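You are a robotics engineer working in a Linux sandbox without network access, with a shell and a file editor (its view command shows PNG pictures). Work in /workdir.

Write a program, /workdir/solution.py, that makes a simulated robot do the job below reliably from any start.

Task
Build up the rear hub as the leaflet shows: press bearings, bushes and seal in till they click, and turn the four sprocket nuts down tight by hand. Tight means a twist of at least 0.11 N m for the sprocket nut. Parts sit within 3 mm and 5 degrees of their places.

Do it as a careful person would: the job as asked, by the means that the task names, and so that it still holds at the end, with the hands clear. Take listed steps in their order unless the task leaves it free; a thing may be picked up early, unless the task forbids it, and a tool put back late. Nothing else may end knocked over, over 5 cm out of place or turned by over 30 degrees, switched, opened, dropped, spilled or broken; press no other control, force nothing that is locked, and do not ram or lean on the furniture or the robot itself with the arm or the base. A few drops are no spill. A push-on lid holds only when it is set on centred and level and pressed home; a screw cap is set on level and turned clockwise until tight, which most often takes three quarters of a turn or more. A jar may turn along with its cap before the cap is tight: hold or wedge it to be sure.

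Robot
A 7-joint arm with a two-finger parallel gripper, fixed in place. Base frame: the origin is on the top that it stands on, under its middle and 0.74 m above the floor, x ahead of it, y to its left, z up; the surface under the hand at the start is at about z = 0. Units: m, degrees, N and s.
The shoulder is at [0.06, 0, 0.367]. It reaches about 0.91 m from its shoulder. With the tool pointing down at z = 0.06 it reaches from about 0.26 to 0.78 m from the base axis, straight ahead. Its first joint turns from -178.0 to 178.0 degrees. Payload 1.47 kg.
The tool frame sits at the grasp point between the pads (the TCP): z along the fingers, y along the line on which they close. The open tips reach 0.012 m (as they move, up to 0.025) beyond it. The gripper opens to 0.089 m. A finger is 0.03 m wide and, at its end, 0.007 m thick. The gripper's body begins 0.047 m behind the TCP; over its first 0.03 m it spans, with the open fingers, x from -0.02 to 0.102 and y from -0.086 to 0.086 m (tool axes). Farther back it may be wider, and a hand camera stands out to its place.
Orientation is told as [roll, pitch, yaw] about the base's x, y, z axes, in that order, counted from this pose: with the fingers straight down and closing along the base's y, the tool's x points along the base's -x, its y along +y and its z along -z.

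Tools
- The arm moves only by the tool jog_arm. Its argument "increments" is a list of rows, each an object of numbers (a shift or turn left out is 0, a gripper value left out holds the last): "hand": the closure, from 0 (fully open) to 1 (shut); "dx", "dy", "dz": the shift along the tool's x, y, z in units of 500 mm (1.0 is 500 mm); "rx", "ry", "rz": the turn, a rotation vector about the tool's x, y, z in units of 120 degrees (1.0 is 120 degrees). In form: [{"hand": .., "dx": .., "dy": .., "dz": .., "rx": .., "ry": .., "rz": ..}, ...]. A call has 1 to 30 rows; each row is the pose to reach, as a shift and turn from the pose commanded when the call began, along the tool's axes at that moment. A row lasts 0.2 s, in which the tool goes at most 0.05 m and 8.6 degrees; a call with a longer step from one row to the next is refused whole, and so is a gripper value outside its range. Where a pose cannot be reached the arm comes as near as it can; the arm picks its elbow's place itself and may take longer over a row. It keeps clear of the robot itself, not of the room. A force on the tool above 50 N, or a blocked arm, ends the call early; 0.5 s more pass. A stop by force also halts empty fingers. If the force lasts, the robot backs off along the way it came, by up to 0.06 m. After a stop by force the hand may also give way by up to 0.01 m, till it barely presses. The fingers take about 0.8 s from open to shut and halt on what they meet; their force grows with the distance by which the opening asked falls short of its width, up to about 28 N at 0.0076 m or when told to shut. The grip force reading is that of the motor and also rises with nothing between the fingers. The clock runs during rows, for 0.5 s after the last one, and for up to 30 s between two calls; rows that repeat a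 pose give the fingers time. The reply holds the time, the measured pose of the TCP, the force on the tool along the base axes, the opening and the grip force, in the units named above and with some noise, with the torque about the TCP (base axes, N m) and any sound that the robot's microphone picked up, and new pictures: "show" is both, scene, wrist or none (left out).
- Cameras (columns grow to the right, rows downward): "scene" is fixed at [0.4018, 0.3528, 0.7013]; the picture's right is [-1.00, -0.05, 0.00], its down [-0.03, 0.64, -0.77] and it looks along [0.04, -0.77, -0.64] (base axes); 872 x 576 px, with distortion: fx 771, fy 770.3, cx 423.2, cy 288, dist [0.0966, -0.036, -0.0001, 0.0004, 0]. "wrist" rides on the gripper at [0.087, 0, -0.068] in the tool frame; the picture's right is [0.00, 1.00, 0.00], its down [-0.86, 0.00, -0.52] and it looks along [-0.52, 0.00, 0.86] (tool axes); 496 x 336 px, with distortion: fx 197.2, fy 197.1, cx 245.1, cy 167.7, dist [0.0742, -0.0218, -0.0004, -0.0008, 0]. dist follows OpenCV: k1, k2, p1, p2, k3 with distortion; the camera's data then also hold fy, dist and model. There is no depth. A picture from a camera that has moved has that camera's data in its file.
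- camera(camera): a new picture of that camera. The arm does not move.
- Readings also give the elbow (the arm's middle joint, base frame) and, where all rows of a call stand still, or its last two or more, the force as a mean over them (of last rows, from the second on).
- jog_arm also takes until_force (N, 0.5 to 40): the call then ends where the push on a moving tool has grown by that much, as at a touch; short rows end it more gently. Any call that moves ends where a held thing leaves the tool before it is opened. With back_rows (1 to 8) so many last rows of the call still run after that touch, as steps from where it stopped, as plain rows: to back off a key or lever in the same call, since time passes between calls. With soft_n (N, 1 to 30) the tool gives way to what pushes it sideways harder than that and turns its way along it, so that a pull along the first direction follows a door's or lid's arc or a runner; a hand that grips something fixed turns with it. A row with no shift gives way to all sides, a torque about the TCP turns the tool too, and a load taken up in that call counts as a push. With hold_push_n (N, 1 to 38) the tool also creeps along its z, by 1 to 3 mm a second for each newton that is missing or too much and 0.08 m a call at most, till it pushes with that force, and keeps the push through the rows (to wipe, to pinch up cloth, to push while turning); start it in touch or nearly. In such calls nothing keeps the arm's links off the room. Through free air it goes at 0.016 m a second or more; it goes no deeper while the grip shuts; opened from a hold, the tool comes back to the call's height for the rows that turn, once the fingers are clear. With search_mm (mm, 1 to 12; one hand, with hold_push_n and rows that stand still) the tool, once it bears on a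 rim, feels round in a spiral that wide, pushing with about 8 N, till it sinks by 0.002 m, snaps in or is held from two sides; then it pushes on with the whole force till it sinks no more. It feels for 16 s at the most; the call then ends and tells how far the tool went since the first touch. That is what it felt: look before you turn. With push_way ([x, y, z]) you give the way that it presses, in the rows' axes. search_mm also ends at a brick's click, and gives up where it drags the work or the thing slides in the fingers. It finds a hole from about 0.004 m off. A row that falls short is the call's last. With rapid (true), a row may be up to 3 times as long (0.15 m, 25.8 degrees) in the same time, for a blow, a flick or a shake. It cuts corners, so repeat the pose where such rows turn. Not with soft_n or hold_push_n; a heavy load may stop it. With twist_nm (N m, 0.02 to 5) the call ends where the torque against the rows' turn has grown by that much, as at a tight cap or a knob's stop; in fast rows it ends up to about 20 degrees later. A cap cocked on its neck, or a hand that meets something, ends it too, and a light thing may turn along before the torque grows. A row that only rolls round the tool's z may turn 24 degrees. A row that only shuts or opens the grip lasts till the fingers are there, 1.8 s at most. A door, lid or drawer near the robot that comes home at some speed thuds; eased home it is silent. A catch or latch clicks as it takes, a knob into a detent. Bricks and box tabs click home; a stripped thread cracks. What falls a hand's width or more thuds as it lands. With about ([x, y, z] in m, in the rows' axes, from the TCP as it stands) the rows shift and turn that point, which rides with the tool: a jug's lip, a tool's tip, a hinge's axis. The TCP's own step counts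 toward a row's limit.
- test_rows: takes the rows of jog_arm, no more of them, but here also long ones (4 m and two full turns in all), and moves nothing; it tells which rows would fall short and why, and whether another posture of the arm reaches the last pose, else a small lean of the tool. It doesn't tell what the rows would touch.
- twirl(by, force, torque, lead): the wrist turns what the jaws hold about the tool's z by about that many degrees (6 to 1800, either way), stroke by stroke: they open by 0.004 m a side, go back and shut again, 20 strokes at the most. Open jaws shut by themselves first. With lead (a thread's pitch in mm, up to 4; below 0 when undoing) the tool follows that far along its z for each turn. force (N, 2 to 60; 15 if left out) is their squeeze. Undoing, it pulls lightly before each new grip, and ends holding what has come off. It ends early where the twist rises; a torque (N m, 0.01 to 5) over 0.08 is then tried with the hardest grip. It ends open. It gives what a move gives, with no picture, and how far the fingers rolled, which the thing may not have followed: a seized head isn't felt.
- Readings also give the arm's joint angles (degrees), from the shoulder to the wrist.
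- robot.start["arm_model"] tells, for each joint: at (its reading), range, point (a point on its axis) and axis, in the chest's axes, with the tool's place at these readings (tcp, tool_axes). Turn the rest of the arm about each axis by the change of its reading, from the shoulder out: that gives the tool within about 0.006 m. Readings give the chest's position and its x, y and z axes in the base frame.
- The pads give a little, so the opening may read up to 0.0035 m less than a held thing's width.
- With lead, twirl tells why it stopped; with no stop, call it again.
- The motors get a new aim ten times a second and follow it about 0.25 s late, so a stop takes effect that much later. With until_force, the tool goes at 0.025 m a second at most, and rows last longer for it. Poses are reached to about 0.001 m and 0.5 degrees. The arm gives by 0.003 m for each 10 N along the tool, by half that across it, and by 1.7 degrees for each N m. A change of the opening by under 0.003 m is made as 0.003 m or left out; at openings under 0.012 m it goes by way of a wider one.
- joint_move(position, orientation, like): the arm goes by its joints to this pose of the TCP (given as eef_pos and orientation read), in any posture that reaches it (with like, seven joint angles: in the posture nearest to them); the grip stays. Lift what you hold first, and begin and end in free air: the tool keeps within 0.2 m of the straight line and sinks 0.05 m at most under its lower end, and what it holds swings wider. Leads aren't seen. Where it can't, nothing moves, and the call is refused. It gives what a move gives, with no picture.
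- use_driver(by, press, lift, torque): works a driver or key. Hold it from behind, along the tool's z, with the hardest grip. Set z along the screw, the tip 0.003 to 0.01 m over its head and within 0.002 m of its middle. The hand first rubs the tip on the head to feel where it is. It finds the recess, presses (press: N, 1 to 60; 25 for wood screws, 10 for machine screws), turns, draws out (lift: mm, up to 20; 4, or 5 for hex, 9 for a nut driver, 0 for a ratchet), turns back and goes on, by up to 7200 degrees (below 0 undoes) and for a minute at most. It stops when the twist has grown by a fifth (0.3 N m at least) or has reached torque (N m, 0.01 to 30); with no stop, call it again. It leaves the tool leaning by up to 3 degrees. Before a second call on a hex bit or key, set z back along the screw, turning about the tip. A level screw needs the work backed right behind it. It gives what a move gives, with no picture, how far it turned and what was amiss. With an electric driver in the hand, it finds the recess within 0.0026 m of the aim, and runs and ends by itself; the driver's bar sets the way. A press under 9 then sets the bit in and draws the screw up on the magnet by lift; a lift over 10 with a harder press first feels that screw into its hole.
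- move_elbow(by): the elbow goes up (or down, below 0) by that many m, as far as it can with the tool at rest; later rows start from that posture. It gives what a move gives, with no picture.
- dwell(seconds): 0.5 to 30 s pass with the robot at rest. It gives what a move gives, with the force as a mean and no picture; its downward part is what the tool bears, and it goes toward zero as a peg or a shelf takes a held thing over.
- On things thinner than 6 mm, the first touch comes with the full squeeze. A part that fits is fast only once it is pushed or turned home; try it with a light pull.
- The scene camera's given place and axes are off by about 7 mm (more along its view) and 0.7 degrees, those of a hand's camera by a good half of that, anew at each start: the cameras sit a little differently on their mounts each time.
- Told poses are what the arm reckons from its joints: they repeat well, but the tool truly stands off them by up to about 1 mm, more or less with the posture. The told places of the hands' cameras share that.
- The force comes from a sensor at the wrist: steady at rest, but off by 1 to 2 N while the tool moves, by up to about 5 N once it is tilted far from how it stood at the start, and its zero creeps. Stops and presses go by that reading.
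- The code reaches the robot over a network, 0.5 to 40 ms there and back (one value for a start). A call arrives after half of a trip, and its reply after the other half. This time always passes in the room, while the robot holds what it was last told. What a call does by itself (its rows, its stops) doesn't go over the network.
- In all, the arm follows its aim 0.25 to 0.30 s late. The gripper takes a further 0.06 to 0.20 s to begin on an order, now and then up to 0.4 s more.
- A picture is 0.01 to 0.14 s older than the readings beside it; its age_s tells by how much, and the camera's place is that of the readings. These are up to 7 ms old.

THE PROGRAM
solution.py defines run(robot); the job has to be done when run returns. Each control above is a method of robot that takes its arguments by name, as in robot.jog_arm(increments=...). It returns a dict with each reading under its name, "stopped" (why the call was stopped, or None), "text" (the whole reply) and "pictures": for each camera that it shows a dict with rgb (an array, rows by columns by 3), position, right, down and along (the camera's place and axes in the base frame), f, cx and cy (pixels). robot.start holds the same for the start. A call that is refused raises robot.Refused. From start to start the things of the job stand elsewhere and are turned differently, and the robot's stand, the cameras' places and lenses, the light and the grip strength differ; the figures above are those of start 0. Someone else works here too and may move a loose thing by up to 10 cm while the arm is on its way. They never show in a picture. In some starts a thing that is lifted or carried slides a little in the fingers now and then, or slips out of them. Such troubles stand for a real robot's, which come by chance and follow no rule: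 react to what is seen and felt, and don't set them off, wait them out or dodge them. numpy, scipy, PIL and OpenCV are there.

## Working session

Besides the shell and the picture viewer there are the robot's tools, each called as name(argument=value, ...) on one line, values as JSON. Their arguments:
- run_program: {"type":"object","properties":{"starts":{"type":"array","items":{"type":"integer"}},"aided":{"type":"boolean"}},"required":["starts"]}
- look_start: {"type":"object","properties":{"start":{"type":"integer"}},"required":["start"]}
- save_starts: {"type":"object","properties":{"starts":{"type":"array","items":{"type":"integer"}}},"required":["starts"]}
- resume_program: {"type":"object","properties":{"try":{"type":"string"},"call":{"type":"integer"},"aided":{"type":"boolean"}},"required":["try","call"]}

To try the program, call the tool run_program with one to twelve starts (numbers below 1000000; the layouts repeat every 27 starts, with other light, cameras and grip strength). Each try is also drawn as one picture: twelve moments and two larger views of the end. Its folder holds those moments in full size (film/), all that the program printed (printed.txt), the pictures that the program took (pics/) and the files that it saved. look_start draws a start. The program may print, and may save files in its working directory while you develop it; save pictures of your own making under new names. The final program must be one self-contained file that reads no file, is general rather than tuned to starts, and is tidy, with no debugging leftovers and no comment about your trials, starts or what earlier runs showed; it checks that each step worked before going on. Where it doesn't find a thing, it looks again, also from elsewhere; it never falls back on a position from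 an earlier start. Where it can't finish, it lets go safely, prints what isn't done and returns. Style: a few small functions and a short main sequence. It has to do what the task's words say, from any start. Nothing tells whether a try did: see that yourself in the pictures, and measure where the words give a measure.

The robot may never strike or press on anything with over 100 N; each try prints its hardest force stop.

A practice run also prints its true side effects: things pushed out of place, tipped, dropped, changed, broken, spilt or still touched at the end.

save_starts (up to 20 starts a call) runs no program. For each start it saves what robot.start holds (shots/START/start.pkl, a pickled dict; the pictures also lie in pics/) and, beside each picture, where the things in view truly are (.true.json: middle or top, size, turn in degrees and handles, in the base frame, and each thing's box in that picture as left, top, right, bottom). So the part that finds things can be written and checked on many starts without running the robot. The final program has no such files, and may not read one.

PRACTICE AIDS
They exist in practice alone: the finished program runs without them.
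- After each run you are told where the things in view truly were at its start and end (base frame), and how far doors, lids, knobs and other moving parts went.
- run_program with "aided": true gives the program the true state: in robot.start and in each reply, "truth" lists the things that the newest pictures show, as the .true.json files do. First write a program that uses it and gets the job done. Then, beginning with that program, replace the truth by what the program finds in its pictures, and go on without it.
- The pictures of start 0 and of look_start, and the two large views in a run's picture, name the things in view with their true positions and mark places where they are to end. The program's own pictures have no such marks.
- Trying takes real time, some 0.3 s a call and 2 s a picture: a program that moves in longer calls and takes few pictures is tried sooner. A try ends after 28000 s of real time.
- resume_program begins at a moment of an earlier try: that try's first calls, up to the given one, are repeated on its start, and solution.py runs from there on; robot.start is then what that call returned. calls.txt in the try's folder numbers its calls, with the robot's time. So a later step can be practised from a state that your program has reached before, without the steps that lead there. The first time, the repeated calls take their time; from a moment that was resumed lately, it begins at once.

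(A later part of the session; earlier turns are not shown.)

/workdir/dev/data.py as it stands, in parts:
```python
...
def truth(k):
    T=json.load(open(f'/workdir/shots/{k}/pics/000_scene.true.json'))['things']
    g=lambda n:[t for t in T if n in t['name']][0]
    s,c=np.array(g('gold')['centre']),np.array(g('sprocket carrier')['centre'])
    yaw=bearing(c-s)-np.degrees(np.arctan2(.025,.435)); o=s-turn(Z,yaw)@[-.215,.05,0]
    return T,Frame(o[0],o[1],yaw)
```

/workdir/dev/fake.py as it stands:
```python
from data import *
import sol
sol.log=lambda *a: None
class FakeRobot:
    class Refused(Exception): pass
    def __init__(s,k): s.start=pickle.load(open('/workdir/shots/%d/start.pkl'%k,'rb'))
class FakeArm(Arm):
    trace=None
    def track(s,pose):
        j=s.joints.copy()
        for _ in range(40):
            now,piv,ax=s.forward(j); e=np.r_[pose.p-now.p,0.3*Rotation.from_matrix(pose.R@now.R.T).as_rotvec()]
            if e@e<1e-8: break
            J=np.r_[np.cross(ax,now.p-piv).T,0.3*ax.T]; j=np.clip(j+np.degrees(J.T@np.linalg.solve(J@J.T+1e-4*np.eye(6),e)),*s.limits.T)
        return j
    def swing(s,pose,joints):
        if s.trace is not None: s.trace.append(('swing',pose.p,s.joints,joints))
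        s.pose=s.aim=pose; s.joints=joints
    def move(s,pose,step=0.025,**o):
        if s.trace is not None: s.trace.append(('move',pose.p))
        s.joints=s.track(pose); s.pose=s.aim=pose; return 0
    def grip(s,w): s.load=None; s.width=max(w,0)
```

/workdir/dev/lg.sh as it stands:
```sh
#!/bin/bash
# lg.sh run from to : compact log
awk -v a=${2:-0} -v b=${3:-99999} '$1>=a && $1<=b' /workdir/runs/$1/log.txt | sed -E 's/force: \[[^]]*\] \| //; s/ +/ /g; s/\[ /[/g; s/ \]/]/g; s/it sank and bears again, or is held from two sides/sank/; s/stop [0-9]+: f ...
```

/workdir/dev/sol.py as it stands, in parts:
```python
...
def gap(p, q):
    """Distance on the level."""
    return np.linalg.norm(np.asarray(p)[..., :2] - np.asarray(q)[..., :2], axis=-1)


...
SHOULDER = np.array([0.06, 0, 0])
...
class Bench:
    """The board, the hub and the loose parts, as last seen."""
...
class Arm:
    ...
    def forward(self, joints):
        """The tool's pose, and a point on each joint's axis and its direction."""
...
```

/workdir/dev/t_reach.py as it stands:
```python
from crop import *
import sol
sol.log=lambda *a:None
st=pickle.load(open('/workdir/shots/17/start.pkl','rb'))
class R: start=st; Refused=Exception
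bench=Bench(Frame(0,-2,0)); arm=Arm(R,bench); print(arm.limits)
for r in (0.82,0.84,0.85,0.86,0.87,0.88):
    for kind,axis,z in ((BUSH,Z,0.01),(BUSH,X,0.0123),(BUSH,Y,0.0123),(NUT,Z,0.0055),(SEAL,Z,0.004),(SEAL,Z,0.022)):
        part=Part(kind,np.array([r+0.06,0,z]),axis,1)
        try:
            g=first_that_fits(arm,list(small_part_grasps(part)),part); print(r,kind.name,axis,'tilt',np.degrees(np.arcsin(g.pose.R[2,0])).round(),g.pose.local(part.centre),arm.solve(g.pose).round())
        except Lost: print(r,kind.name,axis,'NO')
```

run_program(starts=[100,101,102,103,104,105,106,107,108,109,110,111], aided=true)

```text
start 100: the program ran to its end; ended at 1425 s after 490 calls; force stops 0; side effects: none; picture: runs/035_start100/film.png
truly, at the start (base frame, m): rear hub middle [0.464, -0.243, 0.056], turned -45.0 degrees; dark spacer tube middle [0.297, -0.301, 0.043], turned 130.0 degrees; sprocket carrier middle [0.637, -0.381, 0.043], turned -45.0 degrees; short axle collar middle [0.158, -0.273, 0.014], turned -45.0 degrees; gold chain sprocket middle [0.312, -0.091, 0.035], turned -45.0 degrees; orange wheel bearing middle [0.482, -0.402, 0.024], turned -45.0 degrees; rubber drive bush middle [0.43, -0.382, 0.028], turned -24.0 degrees; rubber drive bush middle [0.438, -0.503, 0.028], turned 81.0 degrees; rubber drive bush middle [0.497, -0.514, 0.028], turned -45.0 degrees; rubber drive bush middle [0.597, -0.59, 0.01], turned -176.0 degrees; blue carrier bearing middle [0.535, -0.455, 0.025], turned -45.0 degrees; brown dust seal middle [0.59, -0.511, 0.022], turned -45.0 degrees; sprocket nut middle [0.209, -0.156, 0.024], turned 109.0 degrees; sprocket nut middle [0.195, -0.204, 0.024], turned -45.0 degrees; sprocket nut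 middle [0.233, -0.267, 0.024], turned -25.0 degrees; sprocket nut middle [0.245, -0.315, 0.024], turned 24.0 degrees
truly, at the end (base frame, m): rear hub middle [0.464, -0.244, 0.056], turned -45.0 degrees; sprocket carrier middle [0.463, -0.244, 0.104], turned -45.0 degrees; short axle collar middle [0.463, -0.244, 0.124], turned -175.0 degrees; gold chain sprocket middle [0.463, -0.245, 0.112], turned -135.0 degrees; blue carrier bearing middle [0.463, -0.244, 0.105], turned -30.0 degrees; brown dust seal middle [0.463, -0.244, 0.116], turned -29.0 degrees; sprocket nut middle [0.515, -0.244, 0.121], turned 87.0 degrees; sprocket nut middle [0.463, -0.296, 0.121], turned -37.0 degrees; sprocket nut middle [0.411, -0.244, 0.121], turned -19.0 degrees; sprocket nut middle [0.463, -0.192, 0.121], turned 40.0 degrees; hub parts board middle [0.428, -0.279, 0.016], turned -45.0 degrees; hub leaflet middle [0.671, -0.094, 0.133], turned -51.0 degrees
Trying again: the fingers missed the drive bush
The hub is built.

start 101: the program ran to its end; ended at 1708 s after 669 calls; force stops 0; side effects: none; picture: runs/035_start101/film.png
truly, at the start (base frame, m): rear hub middle [0.483, 0.087, 0.056], turned -86.0 degrees; dark spacer tube middle [0.567, -0.027, 0.043], turned -20.0 degrees; sprocket carrier middle [0.72, 0.081, 0.043], turned 0.0 degrees; short axle collar middle [0.668, -0.179, 0.014], turned 2.0 degrees; gold chain sprocket middle [0.285, 0.056, 0.035], turned 0.0 degrees; orange wheel bearing middle [0.625, -0.044, 0.024], turned 0.0 degrees; rubber drive bush middle [0.515, -0.139, 0.028], turned 75.0 degrees; rubber drive bush middle [0.568, -0.088, 0.028], turned 32.0 degrees; rubber drive bush middle [0.715, -0.112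, 0.028], turned 0.0 degrees; rubber drive bush middle [0.759, -0.193, 0.01], turned 178.0 degrees; blue carrier bearing middle [0.7, -0.044, 0.025], turned 0.0 degrees; brown dust seal middle [0.796, -0.024, 0.022], turned -167.0 degrees; sprocket nut middle [0.225, -0.106, 0.024], turned 0.0 degrees; sprocket nut middle [0.339, -0.11, 0.024], turned -34.0 degrees; sprocket nut middle [0.365, -0.163, 0.009], turned -176.0 degrees; sprocket nut middle [0.377, -0.105, 0.024], turned 94.0 degrees
truly, at the end (base frame, m): rear hub middle [0.483, 0.086, 0.056], turned -86.0 degrees; sprocket carrier middle [0.483, 0.086, 0.104], turned 4.0 degrees; short axle collar middle [0.483, 0.086, 0.124], turned 116.0 degrees; gold chain sprocket middle [0.483, 0.086, 0.112], turned -86.0 degrees; blue carrier bearing middle [0.483, 0.086, 0.105], turned 13.0 degrees; brown dust seal middle [0.483, 0.086, 0.116], turned -150.0 degrees; sprocket nut middle [0.448, 0.047, 0.121], turned -55.0 degrees; sprocket nut middle [0.444, 0.121, 0.121], turned -20.0 degrees; sprocket nut middle [0.522, 0.052, 0.121], turned 54.0 degrees; sprocket nut middle [0.517, 0.125, 0.121], turned 105.0 degrees; hub parts board middle [0.5, 0.006, 0.016], turned 0.0 degrees; hub leaflet middle [0.544, 0.329, 0.133], turned 11.0 degrees
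Trying again: the fingers missed the drive bush
Trying again: the part slipped in the fingers
Trying again: the part slipped in the fingers
Trying again: the part slipped in the fingers
Trying again: the part slipped in the fingers
Trying again: the part slipped in the fingers
The hub is built.

start 102: the program ran to its end; ended at 1458 s after 494 calls; force stops 0; side effects: none; picture: runs/035_start102/film.png
truly, at the start (base frame, m): rear hub middle [0.525, -0.147, 0.056], turned -95.0 degrees; dark spacer tube middle [0.423, 0.023, 0.043], turned -62.0 degrees; sprocket carrier middle [0.332, -0.127, 0.043], turned 179.0 degrees; short axle collar middle [0.704, 0.031, 0.03], turned 104.0 degrees; gold chain sprocket middle [0.768, -0.113, 0.035], turned 179.0 degrees; orange wheel bearing middle [0.47, -0.02, 0.024], turned -180.0 degrees; rubber drive bush middle [0.471, 0.048, 0.028], turned 37.0 degrees; rubber drive bush middle [0.406, 0.1, 0.028], turned 27.0 degrees; rubber drive bush middle [0.354, 0.076, 0.028], turned -145.0 degrees; rubber drive bush middle [0.251, 0.077, 0.028], turned -123.0 degrees; blue carrier bearing middle [0.356, -0.003, 0.025], turned 179.0 degrees; brown dust seal middle [0.243, -0.01, 0.022], turned -86.0 degrees; sprocket nut middle [0.832, 0.047, 0.024], turned 179.0 degrees; sprocket nut middle [0.778, 0.067, 0.024], turned -77.0 degrees; sprocket nut middle [0.693, 0.105, 0.009], turned -2.0 degrees; sprocket nut middle [0.631, 0.076, 0.024], turned -79.0 degrees
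truly, at the end (base frame, m): rear hub middle [0.524, -0.147, 0.056], turned -95.0 degrees; sprocket carrier middle [0.524, -0.147, 0.104], turned 174.0 degrees; short axle collar middle [0.524, -0.147, 0.124], turned 87.0 degrees; gold chain sprocket middle [0.524, -0.147, 0.112], turned -96.0 degrees; blue carrier bearing middle [0.524, -0.147, 0.105], turned 164.0 degrees; brown dust seal middle [0.524, -0.147, 0.116], turned -96.0 degrees; sprocket nut middle [0.484, -0.18, 0.121], turned 140.0 degrees; sprocket nut middle [0.491, -0.107, 0.121], turned -147.0 degrees; sprocket nut middle [0.557, -0.188, 0.121], turned 176.0 degrees; sprocket nut middle [0.564, -0.114, 0.121], turned -125.0 degrees; hub parts board middle [0.554, -0.058, 0.016], turned 179.0 degrees; hub leaflet middle [0.502, -0.378, 0.133], turned 173.0 degrees
Trying again: the axle collar does not go in
The hub is built.

start 103: the program ran to its end; ended at 1376 s after 469 calls; force stops 0; side effects: none; picture: runs/035_start103/film.png
truly, at the start (base frame, m): rear hub middle [0.429, -0.233, 0.056], turned -57.0 degrees; dark spacer tube middle [0.305, -0.374, 0.043], turned -46.0 degrees; sprocket carrier middle [0.612, -0.393, 0.043], turned -44.0 degrees; short axle collar middle [0.189, -0.301, 0.03], turned 162.0 degrees; gold chain sprocket middle [0.283, -0.107, 0.035], turned -44.0 degrees; orange wheel bearing middle [0.456, -0.417, 0.024], turned -44.0 degrees; rubber drive bush middle [0.394, -0.392, 0.028], turned 102.0 degrees; rubber drive bush middle [0.375, -0.51, 0.01], turned 38.0 degrees; rubber drive bush middle [0.374, -0.568, 0.012], turned -88.0 degrees; rubber drive bush middle [0.506, -0.569, 0.028], turned -168.0 degrees; blue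 carrier bearing middle [0.51, -0.469, 0.025], turned -44.0 degrees; brown dust seal middle [0.624, -0.559, 0.004], turned 176.0 degrees; sprocket nut middle [0.127, -0.181, 0.024], turned -44.0 degrees; sprocket nut middle [0.171, -0.233, 0.024], turned 108.0 degrees; sprocket nut middle [0.209, -0.261, 0.024], turned -44.0 degrees; sprocket nut middle [0.249, -0.301, 0.024], turned -44.0 degrees
truly, at the end (base frame, m): rear hub middle [0.429, -0.233, 0.056], turned -57.0 degrees; sprocket carrier middle [0.429, -0.233, 0.104], turned -57.0 degrees; short axle collar middle [0.429, -0.233, 0.124], turned -165.0 degrees; gold chain sprocket middle [0.428, -0.233, 0.112], turned -147.0 degrees; blue carrier bearing middle [0.429, -0.233, 0.105], turned -33.0 degrees; brown dust seal middle [0.429, -0.233, 0.116], turned -170.0 degrees; sprocket nut middle [0.48, -0.244, 0.121], turned -19.0 degrees; sprocket nut middle [0.418, -0.284, 0.121], turned 126.0 degrees; sprocket nut middle [0.378, -0.222, 0.121], turned -21.0 degrees; sprocket nut middle [0.44, -0.182, 0.121], turned -37.0 degrees; hub parts board middle [0.402, -0.294, 0.016], turned -44.0 degrees; hub leaflet middle [0.633, -0.101, 0.133], turned -41.0 degrees
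The hub is built.

start 104: the program ran to its end; ended at 1470 s after 506 calls; force stops 0; side effects: none; picture: runs/035_start104/film.png
truly, at the start (base frame, m): rear hub middle [0.476, 0.104, 0.056], turned -30.0 degrees; dark spacer tube middle [0.552, -0.112, 0.043], turned 127.0 degrees; sprocket carrier middle [0.703, 0.087, 0.043], turned 0.0 degrees; short axle collar middle [0.628, -0.183, 0.014], turned 179.0 degrees; gold chain sprocket middle [0.268, 0.06, 0.035], turned 0.0 degrees; orange wheel bearing middle [0.609, -0.039, 0.024], turned 0.0 degrees; rubber drive bush middle [0.594, -0.088, 0.028], turned 105.0 degrees; rubber drive bush middle [0.639, -0.106, 0.028], turned 0.0 degrees; rubber drive bush middle [0.699, -0.106, 0.028], turned 0.0 degrees; rubber drive bush middle [0.848, -0.09, 0.01], turned 145.0 degrees; blue carrier bearing middle [0.684, -0.038, 0.025], turned 0.0 degrees; brown dust seal middle [0.864, -0.029, 0.004], turned 124.0 degrees; sprocket nut middle [0.209, -0.103, 0.024], turned 0.0 degrees; sprocket nut middle [0.308, -0.178, 0.006], turned 34.0 degrees; sprocket nut middle [0.323, -0.102, 0.024], turned 0.0 degrees; sprocket nut middle [0.376, -0.13, 0.024], turned -100.0 degrees
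truly, at the end (base frame, m): rear hub middle [0.477, 0.103, 0.056], turned -31.0 degrees; sprocket carrier middle [0.476, 0.103, 0.104], turned -31.0 degrees; short axle collar middle [0.477, 0.102, 0.124], turned -152.0 degrees; gold chain sprocket middle [0.477, 0.102, 0.112], turned -121.0 degrees; blue carrier bearing middle [0.476, 0.103, 0.105], turned 15.0 degrees; brown dust seal middle [0.476, 0.103, 0.116], turned 142.0 degrees; sprocket nut middle [0.426, 0.09, 0.121], turned 26.0 degrees; sprocket nut middle [0.489, 0.053, 0.121], turned 56.0 degrees; sprocket nut middle [0.463, 0.153, 0.121], turned 29.0 degrees; sprocket nut middle [0.527, 0.116, 0.121], turned -91.0 degrees; hub parts board middle [0.484, 0.011, 0.016], turned 0.0 degrees; hub leaflet middle [0.5, 0.325, 0.133], turned 0.0 degrees
Trying again: the fingers missed the orange bearing
The hub is built.

start 105: the program ran to its end; ended at 1639 s after 620 calls; force stops 0; side effects: none; picture: runs/035_start105/film.png
truly, at the start (base frame, m): rear hub middle [0.432, -0.303, 0.056], turned 48.0 degrees; dark spacer tube middle [0.238, -0.439, 0.043], turned -67.0 degrees; sprocket carrier middle [0.551, -0.451, 0.043], turned -45.0 degrees; short axle collar middle [0.318, -0.447, 0.03], turned 132.0 degrees; gold chain sprocket middle [0.227, -0.159, 0.035], turned -45.0 degrees; orange wheel bearing middle [0.396, -0.471, 0.024], turned -45.0 degrees; rubber drive bush middle [0.275, -0.492, 0.028], turned -109.0 degrees; rubber drive bush middle [0.341, -0.571, 0.028], turned 8.0 degrees; rubber drive bush middle [0.38, -0.646, 0.012], turned -48.0 degrees; rubber drive bush middle [0.453, -0.626, 0.028], turned -45.0 degrees; blue carrier bearing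 middle [0.449, -0.524, 0.025], turned -45.0 degrees; brown dust seal middle [0.546, -0.64, 0.004], turned 97.0 degrees; sprocket nut middle [0.07, -0.231, 0.024], turned -45.0 degrees; sprocket nut middle [0.065, -0.335, 0.006], turned 106.0 degrees; sprocket nut middle [0.094, -0.371, 0.006], turned 155.0 degrees; sprocket nut middle [0.18, -0.393, 0.024], turned -137.0 degrees
truly, at the end (base frame, m): rear hub middle [0.432, -0.303, 0.056], turned 48.0 degrees; sprocket carrier middle [0.432, -0.303, 0.104], turned -42.0 degrees; short axle collar middle [0.432, -0.303, 0.124], turned 153.0 degrees; gold chain sprocket middle [0.432, -0.303, 0.112], turned -132.0 degrees; blue carrier bearing middle [0.432, -0.303, 0.105], turned -33.0 degrees; brown dust seal middle [0.432, -0.303, 0.116], turned 115.0 degrees; sprocket nut middle [0.429, -0.251, 0.121], turned -26.0 degrees; sprocket nut middle [0.435, -0.355, 0.121], turned 32.0 degrees; sprocket nut middle [0.38, -0.306, 0.121], turned -55.0 degrees; sprocket nut middle [0.484, -0.3, 0.121], turned -161.0 degrees; hub parts board middle [0.343, -0.347, 0.016], turned -45.0 degrees; hub leaflet middle [0.599, -0.133, 0.133], turned -34.0 degrees
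Trying again: the part slipped in the fingers
Trying again: the part slipped in the fingers
Trying again: the fingers missed the sprocket nut
Not done: a drive bush is in, but did not click

start 106: the program ran to its end; ended at 490 s after 247 calls; force stops 0; side effects: none; picture: runs/035_start106/film.png
truly, at the start (base frame, m): rear hub middle [0.292, 0.4, 0.056], turned 47.0 degrees; dark spacer tube middle [0.477, 0.314, 0.043], turned -147.0 degrees; sprocket carrier middle [0.425, 0.577, 0.043], turned 47.0 degrees; short axle collar middle [0.437, 0.227, 0.012], turned 3.0 degrees; gold chain sprocket middle [0.144, 0.244, 0.035], turned 47.0 degrees; orange wheel bearing middle [0.45, 0.422, 0.024], turned 47.0 degrees; rubber drive bush middle [0.436, 0.364, 0.028], turned 95.0 degrees; rubber drive bush middle [0.524, 0.373, 0.028], turned -118.0 degrees; rubber drive bush middle [0.593, 0.393, 0.01], turned 52.0 degrees; rubber drive bush middle [0.67, 0.538, 0.01], turned -135.0 degrees; blue carrier bearing middle [0.502, 0.476, 0.025], turned 47.0 degrees; brown dust seal middle [0.557, 0.559, 0.022], turned -135.0 degrees; sprocket nut middle [0.221, 0.089, 0.024], turned 47.0 degrees; sprocket nut middle [0.29, 0.135, 0.024], turned -9.0 degrees; sprocket nut middle [0.329, 0.166, 0.024], turned -164.0 degrees; sprocket nut middle [0.37, 0.206, 0.024], turned -56.0 degrees
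truly, at the end (base frame, m): rear hub middle [0.292, 0.4, 0.056], turned 47.0 degrees; sprocket carrier middle [0.425, 0.577, 0.043], turned 47.0 degrees; short axle collar middle [0.437, 0.227, 0.012], turned 3.0 degrees; gold chain sprocket middle [0.144, 0.244, 0.035], turned 47.0 degrees; orange wheel bearing middle [0.292, 0.4, 0.087], turned 60.0 degrees; rubber drive bush middle [0.291, 0.443, 0.085], turned 110.0 degrees; rubber drive bush middle [0.249, 0.399, 0.085], turned -96.0 degrees; rubber drive bush middle [0.293, 0.357, 0.085], turned 151.0 degrees; rubber drive bush middle [0.763, 0.512, 0.01], turned -137.0 degrees; blue carrier bearing middle [0.502, 0.476, 0.025], turned 47.0 degrees; brown dust seal middle [0.557, 0.559, 0.022], turned -135.0 degrees; sprocket nut middle [0.221, 0.089, 0.024], turned 47.0 degrees; sprocket nut middle [0.29, 0.135, 0.024], turned -9.0 degrees; sprocket nut middle [0.329, 0.166, 0.024], turned -164.0 degrees; sprocket nut middle [0.37, 0.206, 0.024], turned -56.0 degrees; hub parts board middle [0.328, 0.366, 0.016], turned 47.0 degrees
Trying again: the drive bush is not where it was
Trying again: the fingers cannot get at the part
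Trying again: the fingers cannot get at the part
Trying again: the fingers cannot get at the part
Trying again: the fingers cannot get at the part
Trying again: the fingers cannot get at the part
Trying again: the fingers cannot get at the part
Trying again: the fingers cannot get at the part
Stopped: too many mishaps.
Not done: drive bush, carrier, blue bearing, dust seal, sprocket, sprocket nut, sprocket nut, sprocket nut, sprocket nut, axle collar

start 107: the program ran to its end; ended at 1448 s after 511 calls; force stops 0; side effects: none; picture: runs/035_start107/film.png
truly, at the start (base frame, m): rear hub middle [0.593, 0.036, 0.056], turned -176.0 degrees; dark spacer tube middle [0.442, -0.147, 0.043], turned 107.0 degrees; sprocket carrier middle [0.762, 0.035, 0.043], turned 0.0 degrees; short axle collar middle [0.387, -0.163, 0.03], turned -81.0 degrees; gold chain sprocket middle [0.327, 0.011, 0.035], turned 0.0 degrees; orange wheel bearing middle [0.635, -0.087, 0.024], turned 148.0 degrees; rubber drive bush middle [0.623, -0.196, 0.028], turned -88.0 degrees; rubber drive bush middle [0.696, -0.157, 0.028], turned 0.0 degrees; rubber drive bush middle [0.756, -0.19, 0.028], turned -127.0 degrees; rubber drive bush middle [0.858, -0.186, 0.028], turned 22.0 degrees; blue carrier bearing middle [0.741, -0.09, 0.025], turned 0.0 degrees; brown dust seal middle [0.842, -0.09, 0.022], turned -51.0 degrees; sprocket nut middle [0.266, -0.151, 0.024], turned 0.0 degrees; sprocket nut middle [0.339, -0.227, 0.006], turned 146.0 degrees; sprocket nut middle [0.398, -0.209, 0.006], turned -119.0 degrees; sprocket nut middle [0.446, -0.213, 0.006], turned -147.0 degrees
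truly, at the end (base frame, m): rear hub middle [0.598, 0.044, 0.056], turned -174.0 degrees; sprocket carrier middle [0.598, 0.044, 0.104], turned 5.0 degrees; short axle collar middle [0.598, 0.044, 0.124], turned -49.0 degrees; gold chain sprocket middle [0.599, 0.044, 0.112], turned -85.0 degrees; blue carrier bearing middle [0.598, 0.044, 0.105], turned 12.0 degrees; brown dust seal middle [0.598, 0.044, 0.116], turned -40.0 degrees; sprocket nut middle [0.565, 0.004, 0.121], turned 17.0 degrees; sprocket nut middle [0.638, 0.011, 0.121], turned 106.0 degrees; sprocket nut middle [0.558, 0.078, 0.121], turned -41.0 degrees; sprocket nut middle [0.631, 0.084, 0.121], turned -134.0 degrees; hub parts board middle [0.542, -0.039, 0.016], turned 0.0 degrees; hub leaflet middle [0.499, 0.278, 0.133], turned 4.0 degrees
Trying again: the fingers missed the sprocket nut
The hub is built.

start 108: the program ran to its end; ended at 1481 s after 498 calls; force stops 0; side effects: none; picture: runs/035_start108/film.png
truly, at the start (base frame, m): rear hub middle [0.275, -0.494, 0.056], turned -112.0 degrees; dark spacer tube middle [0.454, -0.332, 0.043], turned 173.0 degrees; sprocket carrier middle [0.132, -0.341, 0.043], turned 137.0 degrees; short axle collar middle [0.577, -0.412, 0.012], turned 92.0 degrees; gold chain sprocket middle [0.468, -0.618, 0.035], turned 137.0 degrees; orange wheel bearing middle [0.287, -0.314, 0.024], turned 137.0 degrees; rubber drive bush middle [0.36, -0.327, 0.028], turned -84.0 degrees; rubber drive bush middle [0.311, -0.244, 0.028], turned 137.0 degrees; rubber drive bush middle [0.364, -0.157, 0.012], turned 127.0 degrees; rubber drive bush middle [0.251, -0.133, 0.028], turned 62.0 degrees; blue carrier bearing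 middle [0.232, -0.263, 0.025], turned 137.0 degrees; brown dust seal middle [0.14, -0.169, 0.015], turned 94.0 degrees; sprocket nut middle [0.623, -0.54, 0.024], turned 137.0 degrees; sprocket nut middle [0.595, -0.474, 0.024], turned -40.0 degrees; sprocket nut middle [0.539, -0.463, 0.024], turned 137.0 degrees; sprocket nut middle [0.502, -0.447, 0.024], turned 94.0 degrees
truly, at the end (base frame, m): rear hub middle [0.276, -0.492, 0.056], turned -113.0 degrees; sprocket carrier middle [0.276, -0.492, 0.104], turned 157.0 degrees; short axle collar middle [0.276, -0.492, 0.124], turned 156.0 degrees; gold chain sprocket middle [0.276, -0.493, 0.112], turned 157.0 degrees; blue carrier bearing middle [0.276, -0.492, 0.105], turned 130.0 degrees; brown dust seal middle [0.276, -0.492, 0.116], turned 73.0 degrees; sprocket nut middle [0.295, -0.541, 0.121], turned 97.0 degrees; sprocket nut middle [0.227, -0.511, 0.121], turned -82.0 degrees; sprocket nut middle [0.256, -0.444, 0.121], turned 97.0 degrees; sprocket nut middle [0.324, -0.473, 0.121], turned 66.0 degrees; hub parts board middle [0.345, -0.436, 0.016], turned 137.0 degrees; hub leaflet middle [0.124, -0.655, 0.133], turned 135.0 degrees
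Trying again: the fingers missed the drive bush
The hub is built.

start 109: the program ran to its end; ended at 1443 s after 507 calls; force stops 0; side effects: none; picture: runs/035_start109/film.png
truly, at the start (base frame, m): rear hub middle [0.39, -0.307, 0.056], turned -45.0 degrees; dark spacer tube middle [0.351, -0.581, 0.025], turned 83.0 degrees; sprocket carrier middle [0.564, -0.444, 0.043], turned -45.0 degrees; short axle collar middle [0.219, -0.459, 0.014], turned 136.0 degrees; gold chain sprocket middle [0.237, -0.156, 0.035], turned -45.0 degrees; orange wheel bearing middle [0.409, -0.466, 0.024], turned -45.0 degrees; rubber drive bush middle [0.34, -0.462, 0.028], turned -6.0 degrees; rubber drive bush middle [0.395, -0.543, 0.028], turned -130.0 degrees; rubber drive bush middle [0.425, -0.578, 0.028], turned -45.0 degrees; rubber drive bush middle [0.508, -0.702, 0.01], turned -169.0 degrees; blue carrier bearing middle [0.462, -0.519, 0.025], turned -45.0 degrees; brown dust seal middle [0.591, -0.567, 0.018], turned 120.0 degrees; sprocket nut middle [0.129, -0.224, 0.024], turned 165.0 degrees; sprocket nut middle [0.121, -0.269, 0.024], turned -45.0 degrees; sprocket nut middle [0.133, -0.335, 0.024], turned 162.0 degrees; sprocket nut middle [0.233, -0.379, 0.024], turned 25.0 degrees
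truly, at the end (base frame, m): rear hub middle [0.389, -0.307, 0.056], turned -44.0 degrees; sprocket carrier middle [0.389, -0.307, 0.104], turned -44.0 degrees; short axle collar middle [0.389, -0.306, 0.124], turned -41.0 degrees; gold chain sprocket middle [0.389, -0.307, 0.112], turned -134.0 degrees; blue carrier bearing middle [0.389, -0.307, 0.105], turned -36.0 degrees; brown dust seal middle [0.389, -0.307, 0.116], turned 171.0 degrees; sprocket nut middle [0.441, -0.305, 0.121], turned -178.0 degrees; sprocket nut middle [0.39, -0.359, 0.121], turned -31.0 degrees; sprocket nut middle [0.337, -0.308, 0.121], turned 126.0 degrees; sprocket nut middle [0.388, -0.255, 0.121], turned 30.0 degrees; hub parts board middle [0.355, -0.343, 0.016], turned -45.0 degrees; hub leaflet middle [0.562, -0.13, 0.133], turned -38.0 degrees
Trying again: the fingers missed the orange bearing
Trying again: the fingers cannot get at the part
The hub is built.

start 110: the program ran to its end; ended at 1448 s after 497 calls; force stops 0; side effects: none; picture: runs/035_start110/film.png
truly, at the start (base frame, m): rear hub middle [0.311, -0.47, 0.056], turned 135.0 degrees; dark spacer tube middle [0.363, -0.261, 0.043], turned 35.0 degrees; sprocket carrier middle [0.138, -0.332, 0.043], turned 135.0 degrees; short axle collar middle [0.602, -0.468, 0.03], turned -78.0 degrees; gold chain sprocket middle [0.463, -0.622, 0.035], turned 135.0 degrees; orange wheel bearing middle [0.294, -0.311, 0.024], turned 135.0 degrees; rubber drive bush middle [0.358, -0.316, 0.028], turned 29.0 degrees; rubber drive bush middle [0.321, -0.242, 0.028], turned 135.0 degrees; rubber drive bush middle [0.33, -0.17, 0.014], turned -141.0 degrees; rubber drive bush middle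 [0.173, -0.097, 0.012], turned -59.0 degrees; blue carrier bearing middle [0.241, -0.258, 0.025], turned 135.0 degrees; brown dust seal middle [0.157, -0.182, 0.022], turned -158.0 degrees; sprocket nut middle [0.62, -0.55, 0.024], turned 135.0 degrees; sprocket nut middle [0.58, -0.51, 0.024], turned 135.0 degrees; sprocket nut middle [0.552, -0.482, 0.024], turned -162.0 degrees; sprocket nut middle [0.465, -0.38, 0.024], turned -35.0 degrees
truly, at the end (base frame, m): rear hub middle [0.311, -0.47, 0.056], turned 135.0 degrees; sprocket carrier middle [0.311, -0.47, 0.104], turned 135.0 degrees; short axle collar middle [0.311, -0.47, 0.124], turned -100.0 degrees; gold chain sprocket middle [0.311, -0.471, 0.112], turned -135.0 degrees; blue carrier bearing middle [0.311, -0.47, 0.105], turned 128.0 degrees; brown dust seal middle [0.311, -0.47, 0.116], turned -160.0 degrees; sprocket nut middle [0.363, -0.47, 0.121], turned 102.0 degrees; sprocket nut middle [0.311, -0.522, 0.121], turned 100.0 degrees; sprocket nut middle [0.259, -0.47, 0.121], turned 165.0 degrees; sprocket nut middle [0.311, -0.418, 0.121], turned -70.0 degrees; hub parts board middle [0.347, -0.435, 0.016], turned 135.0 degrees; hub leaflet middle [0.171, -0.675, 0.133], turned 135.0 degrees
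Trying again: the fingers missed the sprocket nut
The hub is built.

start 111: the program ran to its end; ended at 1601 s after 577 calls; force stops 0; side effects: none; picture: runs/035_start111/film.png
truly, at the start (base frame, m): rear hub middle [0.565, -0.098, 0.056], turned 179.0 degrees; dark spacer tube middle [0.555, 0.054, 0.043], turned 172.0 degrees; sprocket carrier middle [0.344, -0.119, 0.043], turned 179.0 degrees; short axle collar middle [0.676, 0.138, 0.014], turned 175.0 degrees; gold chain sprocket middle [0.78, -0.102, 0.035], turned 179.0 degrees; orange wheel bearing middle [0.442, 0.004, 0.024], turned 179.0 degrees; rubber drive bush middle [0.523, 0.111, 0.028], turned -165.0 degrees; rubber drive bush middle [0.466, 0.132, 0.012], turned -2.0 degrees; rubber drive bush middle [0.353, 0.074, 0.028], turned 179.0 degrees; rubber drive bush middle [0.249, 0.074, 0.028], turned 48.0 degrees; blue carrier bearing middle [0.367, 0.006, 0.025], turned 179.0 degrees; brown dust seal middle [0.289, 0.007, 0.022], turned 179.0 degrees; sprocket nut middle [0.812, 0.098, 0.024], turned -15.0 degrees; sprocket nut middle [0.76, 0.114, 0.009], turned 1.0 degrees; sprocket nut middle [0.722, 0.041, 0.024], turned 29.0 degrees; sprocket nut middle [0.621, 0.046, 0.024], turned -84.0 degrees
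truly, at the end (base frame, m): rear hub middle [0.565, -0.098, 0.056], turned 179.0 degrees; sprocket carrier middle [0.565, -0.099, 0.104], turned 179.0 degrees; short axle collar middle [0.565, -0.098, 0.124], turned 63.0 degrees; gold chain sprocket middle [0.565, -0.1, 0.112], turned -91.0 degrees; blue carrier bearing middle [0.565, -0.099, 0.105], turned 169.0 degrees; brown dust seal middle [0.565, -0.099, 0.116], turned 145.0 degrees; sprocket nut middle [0.527, -0.135, 0.121], turned -59.0 degrees; sprocket nut middle [0.601, -0.136, 0.12], turned 60.0 degrees; sprocket nut middle [0.529, -0.061, 0.121], turned 3.0 degrees; sprocket nut middle [0.603, -0.063, 0.12], turned -115.0 degrees; hub parts board middle [0.566, -0.048, 0.016], turned 179.0 degrees; hub leaflet middle [0.516, -0.375, 0.133], turned -177.0 degrees
Trying again: the part slipped in the fingers
Trying again: the sprocket nut does not go in
Trying again: the axle collar does not go in
The hub is built.
```

```bash
cd /workdir; W=175 dev/lg.sh 035_start105 0 420 | grep -v "nut \[\|collar \[\|refused\|posture\|bearing \[\|seal \[\|confirm\|lowered\|on, short\|HEARD" | sed -n '1,200p' | awk '/== 2/{p=1} p' | head -75
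```

```text
 107.1 == 2 drive bush call 70
 107.1 grasp [0. 0. 0.0249] facing 0.0 tilt 0.0 0.0376 None
 113.3 refit 1 drive bush [0.2763 -0.4915 0.028] tilt 0 to 0 score 1.27 [-1. -0.4 0.] [true e bush off [1.3 0.5 -0.] tilt 0 yaw -109.0]
 119.0 closed w 0.0245 27.5 [0.0, -0.3, 0.1]
 140.6 touch off 1.3 F
 143.3 press 34 0.0951 heard: snap | F
 144.1 == 3 drive bush call 92
 144.1 grasp [0. 0. 0.0249] facing -0.0 tilt 0.0 0.0376 None
 151.3 refit 1 drive bush [0.3419 -0.5711 0.028] tilt 0 to 0 score 1.29 [-0.2 -0.9 0.] [true e bush off [0.9 -0.1 -0.] tilt 0 yaw 8.0]
 156.7 closed w 0.0236 27.8 [0.1, -0.3, 0.3]
 178.8 touch off 1.2 F
 181.3 press 34 0.0949 heard: snap | F
 182.1 == 4 drive bush call 114
 182.1 grasp [-0. -0. 0.0204] facing -0.0 tilt 10.0 0.0376 10
 190.3 refit 1 drive bush [0.454 -0.6258 0.028] tilt 0 to 0 score 1.25 [0.3 -0.8 0.] [true e bush off [1. 0.2 -0.] tilt 0 yaw -45.0]
 196.1 closed w 0.0248 27.6 [0.2, -0.5, 0.5]
 204.1 stood down drive bush [0.2596 -0.3682 0.028] tilt 0 to -0 score 1.00 early 0.0003 w 0.0248
 206.9 grasp [0. 0. 0.0249] facing 0.0 tilt 0.0 0.0376 None
 209.9 refit 1 drive bush [0.2604 -0.3686 0.028] tilt 0 to 0 score 1.34 [0.8 -0.4 0.] [true e bush off [0.4 -0.6 -0.] tilt 0 yaw -49.0]
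 215.1 closed w 0.0245 28.0 [-0.1, -0.2, 0.1]
 219.0 lost load 0.0 22.8 [0.395 -0.288 0.1557] nger_force: 22.8
 219.0 AGAIN the part slipped in the fingers
 219.9 shut 0.0 22.7
 229.8 drive bush [0.3293 -0.3299 0.028] tilt 0 to 0 score 1.65
 229.8 drive bush [0.3813 -0.6445 0.0123] tilt 90 to -138 score 1.05
 229.8 grasp [0. 0. 0.0249] facing 60.0 tilt 0.0 0.0376 None
 238.3 refit 1 drive bush [0.3288 -0.3297 0.028] tilt 0 to 0 score 0.94 [-0.5 0.2 0.] [true e bush off [0.8 0.3 -0.] tilt 180 yaw -96.0]
 243.1 closed w 0.0239 28.3 [0.0, -0.4, 0.1]
 263.4 touch off -0.1 F
 265.8 press 34 0.0949 F
 268.4 press 38 0.0949 F
 271.0 press 40 0.0949 F
 271.8 == 5 drive bush call 173
 280.2 refit 2 drive bush [0.3818 -0.6453 0.0123] tilt 90 to -139 score 1.04 [0.5 -0.8 0.] [true e bush off [1.8 0.7 0.3] tilt 90 yaw -48.0]
 280.2 grasp [-0. -0. 0.0219] facing -75.2539 tilt 5.0 0.0376 5
 285.9 refit 1 drive bush [0.3818 -0.6448 0.0123] tilt 90 to -139 score 1.10 [0. 0.5 0.] [true e bush off [1.8 1.2 0.3] tilt 90 yaw -48.0]
 285.9 refit 3 drive bush [0.3815 -0.645 0.0123] tilt 90 to -138 score 1.06 [-0.2 -0.2 0.] [true e bush off [1.5 1. 0.3] tilt 90 yaw -48.0]
 291.8 closed w 0.0248 28.3 [0.0, -0.3, -0.4]
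 300.4 stood down drive bush [0.2596 -0.3682 0.0303] tilt 90 to -60 score 1.00 early 0.0002 w 0.0248
 308.2 refit 2 drive bush [0.2615 -0.3698 0.0303] tilt 90 to -61 score 1.17 [1.8 -1.6 0.] [true e bush off [1.5 0.2 0.3] tilt 90 yaw 28.0]
 308.2 grasp [-0.006 0. 0.0204] facing 0.1689 tilt -20.0 0.0376 60
 311.9 refit 1 drive bush [0.2617 -0.3705 0.0303] tilt 90 to -63 score 1.35 [0.2 -0.8 0.] [true e bush off [1.7 -0.5 0.3] tilt 90 yaw 28.0]
 311.9 refit 3 drive bush [0.2615 -0.37 0.0303] tilt 90 to -63 score 1.22 [-0.3 0.5 0.] [true e bush off [1.5 -0. 0.3] tilt 90 yaw 28.0]
 316.9 closed w 0.0248 28.2 [0.3, -0.5, 0.1]
 328.5 stood down drive bush [0.2596 -0.3682 0.028] tilt 0 to 0 score 1.00 early 0.0007 w 0.0248
 331.1 grasp [0. 0. 0.0249] facing 0.0 tilt 0.0 0.0376 None
 338.9 refit 1 drive bush [0.2584 -0.3696 0.028] tilt 0 to 0 score 1.34 [-1.2 -1.4 0.] [true e bush off [0.4 0.4 -0.] tilt 0 yaw 83.0]
 343.6 closed w 0.0236 27.4 [0.0, -0.4, 0.0]
 363.1 touch off 1.5 F
 365.7 press 34 0.095 heard: snap | F
 366.4 == 6 carrier call 233
 377.3 closed w 0.058 27.8 [0.0, 0.1, 1.3]
 388.5 entered carrier [-0.5877 0.4442 6.9751] force: [0.3, -0.8, -5.6]
 391.3 mounted carrier [-0.5877 0.3442 0.2751] F
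 402.5 touch off 0.2 F
 412.3 touch off 0.1 F
 413.3 == 7 blue bearing call 258
 413.3 grasp [0. 0. 0.02] facing 0.0 tilt 0.0 0.06 None
```

```bash
cd /workdir/dev; cat > /tmp/reach.py <<'EOF'
from fake import *
from scipy.optimize import minimize
T,B=truth(25); b=Bench(B); arm=FakeArm(FakeRobot(25),b)
print(arm.limits.T)
for z in (0.012,0.02,0.03):
    def tip(q):
        pose=arm.forward(np.array([0,q[0],0,q[1],0,q[2],0]))[0]; return pose.p+pose.R[:,2]*0.025, pose
    r=minimize(lambda q:-tip(q)[0][0]*100,[90,30,0],constraints=[{'type':'eq','fun':lambda q:(tip(q)[0][2]-z)*100}],bounds=[tuple(arm.limits[i]) for i in (1,3,5)])
    p,pose=tip(r.x); print(z,r.x.round(1),gap(p,SHOULDER).round(4),'tilt',np.degrees(np.arccos(-pose.R[2,2])).round(1))
EOF
cp /tmp/reach.py t_reach.py; python t_reach.py
```

```text
[[-175. -116. -175.   -3. -175.  -95. -175.]
 [ 175.  118.  175.  181.  175.  178.  175.]]
0.012 [102.3  22.9   2.9] 0.8607 tilt 52.0
0.02 [101.7  22.9   2.9] 0.864 tilt 52.5
0.03 [101.1  22.9   2.9] 0.8679 tilt 53.2
```

```bash
cd /workdir; f() { grep -v "nut \[.*score [0-9.]*$\|collar \[.*score [0-9.]*$\|refused\|posture\|bearing \[.*score [0-9.]*$\|seal \[.*score [0-9.]*$\|bush \[.*score [0-9.]*$\|HEARD"; }; echo 102; W=170 dev/lg.sh 035_start102 | awk '/== 14/{p=1} p' | f | head -22; echo 111; W=170 dev/lg.sh 035_start111 | f | grep -B7 "AGAIN the .* does not"; echo 109;  W=170 dev/lg.sh 035_start109 | f | grep -B4 -A3 "AGAIN the fingers cannot"; echo 107; W=150 dev/lg.sh 035_start107 | grep "confirm rear\|locate rear\|==" | cut -c1-90
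```

```text
102
1375.7 == 14 axle collar call 449
1375.7 grasp [0. 0. 0.0268] facing -0.0 tilt 0.0 0.041 None
1383.0 refit 1 axle collar [0.7047 0.0302 0.03] tilt 0 to 0 score 0.70 [-0.3 0. 0.] [true collar off [0.7 -0.8 0.] tilt 0 yaw 104.0]
1388.5 closed w 0.0272 27.8 [-0.9, -0.7, 2.0]
1393.8 confirm rear hub 0.8443 [-0.1279 0.0725 -1.5538] yaw -6.6284 [true ar hub off [-0.6 -0.3 -56.] tilt 0 yaw -95.0]
1399.6 lowered axle collar sunk 1.0237 F
1401.5 on, short 4.8763 F
1419.4 searched, short 2.8763 [-2.1 -1.3] went: [-0.0022, -0.0012, 0.0014]
1419.4 AGAIN the axle collar does not go in
1424.9 stood down axle collar [0.6159 0.0158 0.03] tilt 0 to 0 score 1.00 early 0.0012 w 0.0268
1427.4 grasp [0. 0. 0.0268] facing -0.0 tilt 0.0 0.041 None
1430.2 refit 1 axle collar [0.6183 0.0165 0.03] tilt 0 to 0 score 0.64 [2.4 0.7 0.] [true collar off [0.3 -0.5 0.] tilt 0 yaw 107.0]
1434.9 closed w 0.0268 27.7 [0.4, -0.6, -0.5]
1439.7 confirm rear hub 0.8375 [-0.2646 -0.2315 7.486] yaw 0.8576 [true ar hub off [-0.9 -0.5 -56.] tilt 0 yaw -95.0]
1445.4 lowered axle collar sunk 1.8405 F
1448.3 on, short 0.4595 F
1455.4 touch off 0.3 F
1456.7 press 10 0.1363 F
111
 983.4 grasp [0. 0. 0.025] facing 0.0 tilt 0.0 0.0314 None
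 986.7 refit 1 sprocket nut [0.4475 0.0288 0.0235] tilt 0 to 0 score 0.92 [-0.4 -0.5 0.] [true et nut off [0.5 -0.2 -0.5] tilt 0 yaw -26.0]
 991.5 closed w 0.0168 27.9 [-0.6, -0.8, -0.5]
 996.5 confirm rear hub 0.7276 [-0.6834 -0.1614 -0.0712] yaw -1.0892 [true ar hub off [0.8 -1.4 -56.] tilt 0 yaw 179.0]
1002.4 lowered sprocket nut sunk 3.0226 F
1003.5 on, short 0.6774 F
1020.7 searched, short 4.7774 [-0.3 5.3] went: [-0.0001, 0.0055, 0.0041]
1020.7 AGAIN the sprocket nut does not go in
--
1513.4 grasp [0. 0. 0.0268] facing 0.0 tilt 0.0 0.041 None
1520.1 refit 1 axle collar [0.4493 0.0285 0.03] tilt 0 to 0 score 0.57 [1.4 -0.8 -0.] [true collar off [1.3 0.5 0.] tilt 0 yaw 79.0]
1524.8 closed w 0.0268 27.9 [-0.8, -0.3, 0.5]
1529.6 confirm rear hub 0.8551 [0.2456 -0.2359 1.455] yaw 0.0558 [true ar hub off [1. -2.1 -56.] tilt 0 yaw 179.0]
1535.5 lowered axle collar sunk 1.0405 F
1538.6 on, short 0.7595 F
1555.8 searched, short 3.1763 [-3.2 0.1] went: [-0.0031, 0.0, 0.0023]
1555.8 AGAIN the axle collar does not go in
109
 414.9 touch off 1.2 F
 417.3 press 34 0.1122 heard: snap | F
 418.2 == 8 dust seal call 240
 423.2 refit 2 dust seal [0.59 -0.5665 0.0162] tilt 33 to -52 score 0.65 [-0.6 0.5 -2.5] [true t seal off [-1. 0.5 -1.8] tilt 43 yaw 120.0]
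 423.2 AGAIN the fingers cannot get at the part
 449.1 refit 2 dust seal [0.5902 -0.5665 0.0162] tilt 33 to -43 score 0.65 [-0.6 1.3 -2.5] [true t seal off [-0.8 0.5 -1.8] tilt 43 yaw 120.0]
 449.1 grasp [-0.012 -0. 0.02] facing 3.6454 tilt 20.0 0.06 50
 454.6 refit 1 dust seal [0.5914 -0.5652 0.0136] tilt 25 to -43 score 0.71 [1.2 1.3 -2.6] [true t seal off [0.4 1.8 -4.4] tilt 43 yaw 120.0]
107
 30.2 == 0 spacer tube call 23
 37.4 confirm rear hub 0.6909 [0.078 0.2187 -0.1094] yaw 4.042 [true ar hub off [-0.1 -0.2
 61.2 confirm rear hub 0.6754 [-0.0152 -0.0326 0.0812] yaw 4.1232 [true ar hub off [-0.1 -
 72.0 == 1 orange bearing call 48
 88.1 confirm rear hub 0.7094 [0.1618 0.0391 -0.1159] yaw 4.0074 [true ar hub off [0.1 -0.
 105.9 == 2 drive bush call 70
 120.5 confirm rear hub 0.6953 [-0.3045 -0.0229 0.0846] yaw 4.092 [true ar hub off [-0.2 -
 140.7 == 3 drive bush call 92
 155.6 confirm rear hub 0.7135 [0.1617 -0.1927 0.0471] yaw 4.1391 [true ar hub off [-0.1 -
 174.9 == 4 drive bush call 114
 208.3 confirm rear hub 0.7108 [0.149 0.208 -0.1368] yaw 4.0023 [true ar hub off [0.1 -0.2
 227.8 == 5 drive bush call 146
 264.9 confirm rear hub 0.7238 [-0.3306 0.0258 0.2052] yaw 4.2075 [true ar hub off [-0.3 -
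 284.7 == 6 carrier call 181
 287.6 confirm rear hub 0.7392 [0.4365 -0.0448 -0.1777] yaw 4.0297 [true ar hub off [0.2 -
 334.1 == 7 blue bearing call 207
 351.0 confirm rear hub 0.7012 [-0.2519 -0.187 0.0935] yaw 4.1232 [true ar hub off [-0.1 -
 376.9 == 8 dust seal call 229
 415.0 confirm rear hub 0.6955 [0.0116 0.22 -0.0464] yaw 4.0768 [true ar hub off [-0.1 -0.
 435.5 == 9 sprocket call 262
 439.5 confirm rear hub 0.6976 [-0.0241 -0.0115 -0.0256] yaw 4.0512 [true ar hub off [-0.1
 483.2 == 10 sprocket nut call 291
 522.9 confirm rear hub 0.6524 [0.2936 -0.6675 0.1825] yaw 4.2337 [true ar hub off [0.2 -0
 717.5 == 11 sprocket nut call 342
 753.0 confirm rear hub 0.6764 [-0.6371 -0.0258 0.5303] yaw 4.764 [true ar hub off [-0.4 -
 938.0 == 12 sprocket nut call 387
 957.2 confirm rear hub 0.7257 [-0.2472 -0.0529 0.0472] yaw 4.8112 [true ar hub off [-0.7 
1142.7 == 13 sprocket nut call 420
1219.2 confirm rear hub 0.8232 [6.0268 9.1764 1.6575] yaw 6.4687 [true ar hub off [0.4 0.2
1411.9 == 14 axle collar call 487
1427.6 confirm rear hub 0.8529 [-0.3789 -0.5807 -7.7115] yaw -1.2428 [true ar hub off [-0.
```

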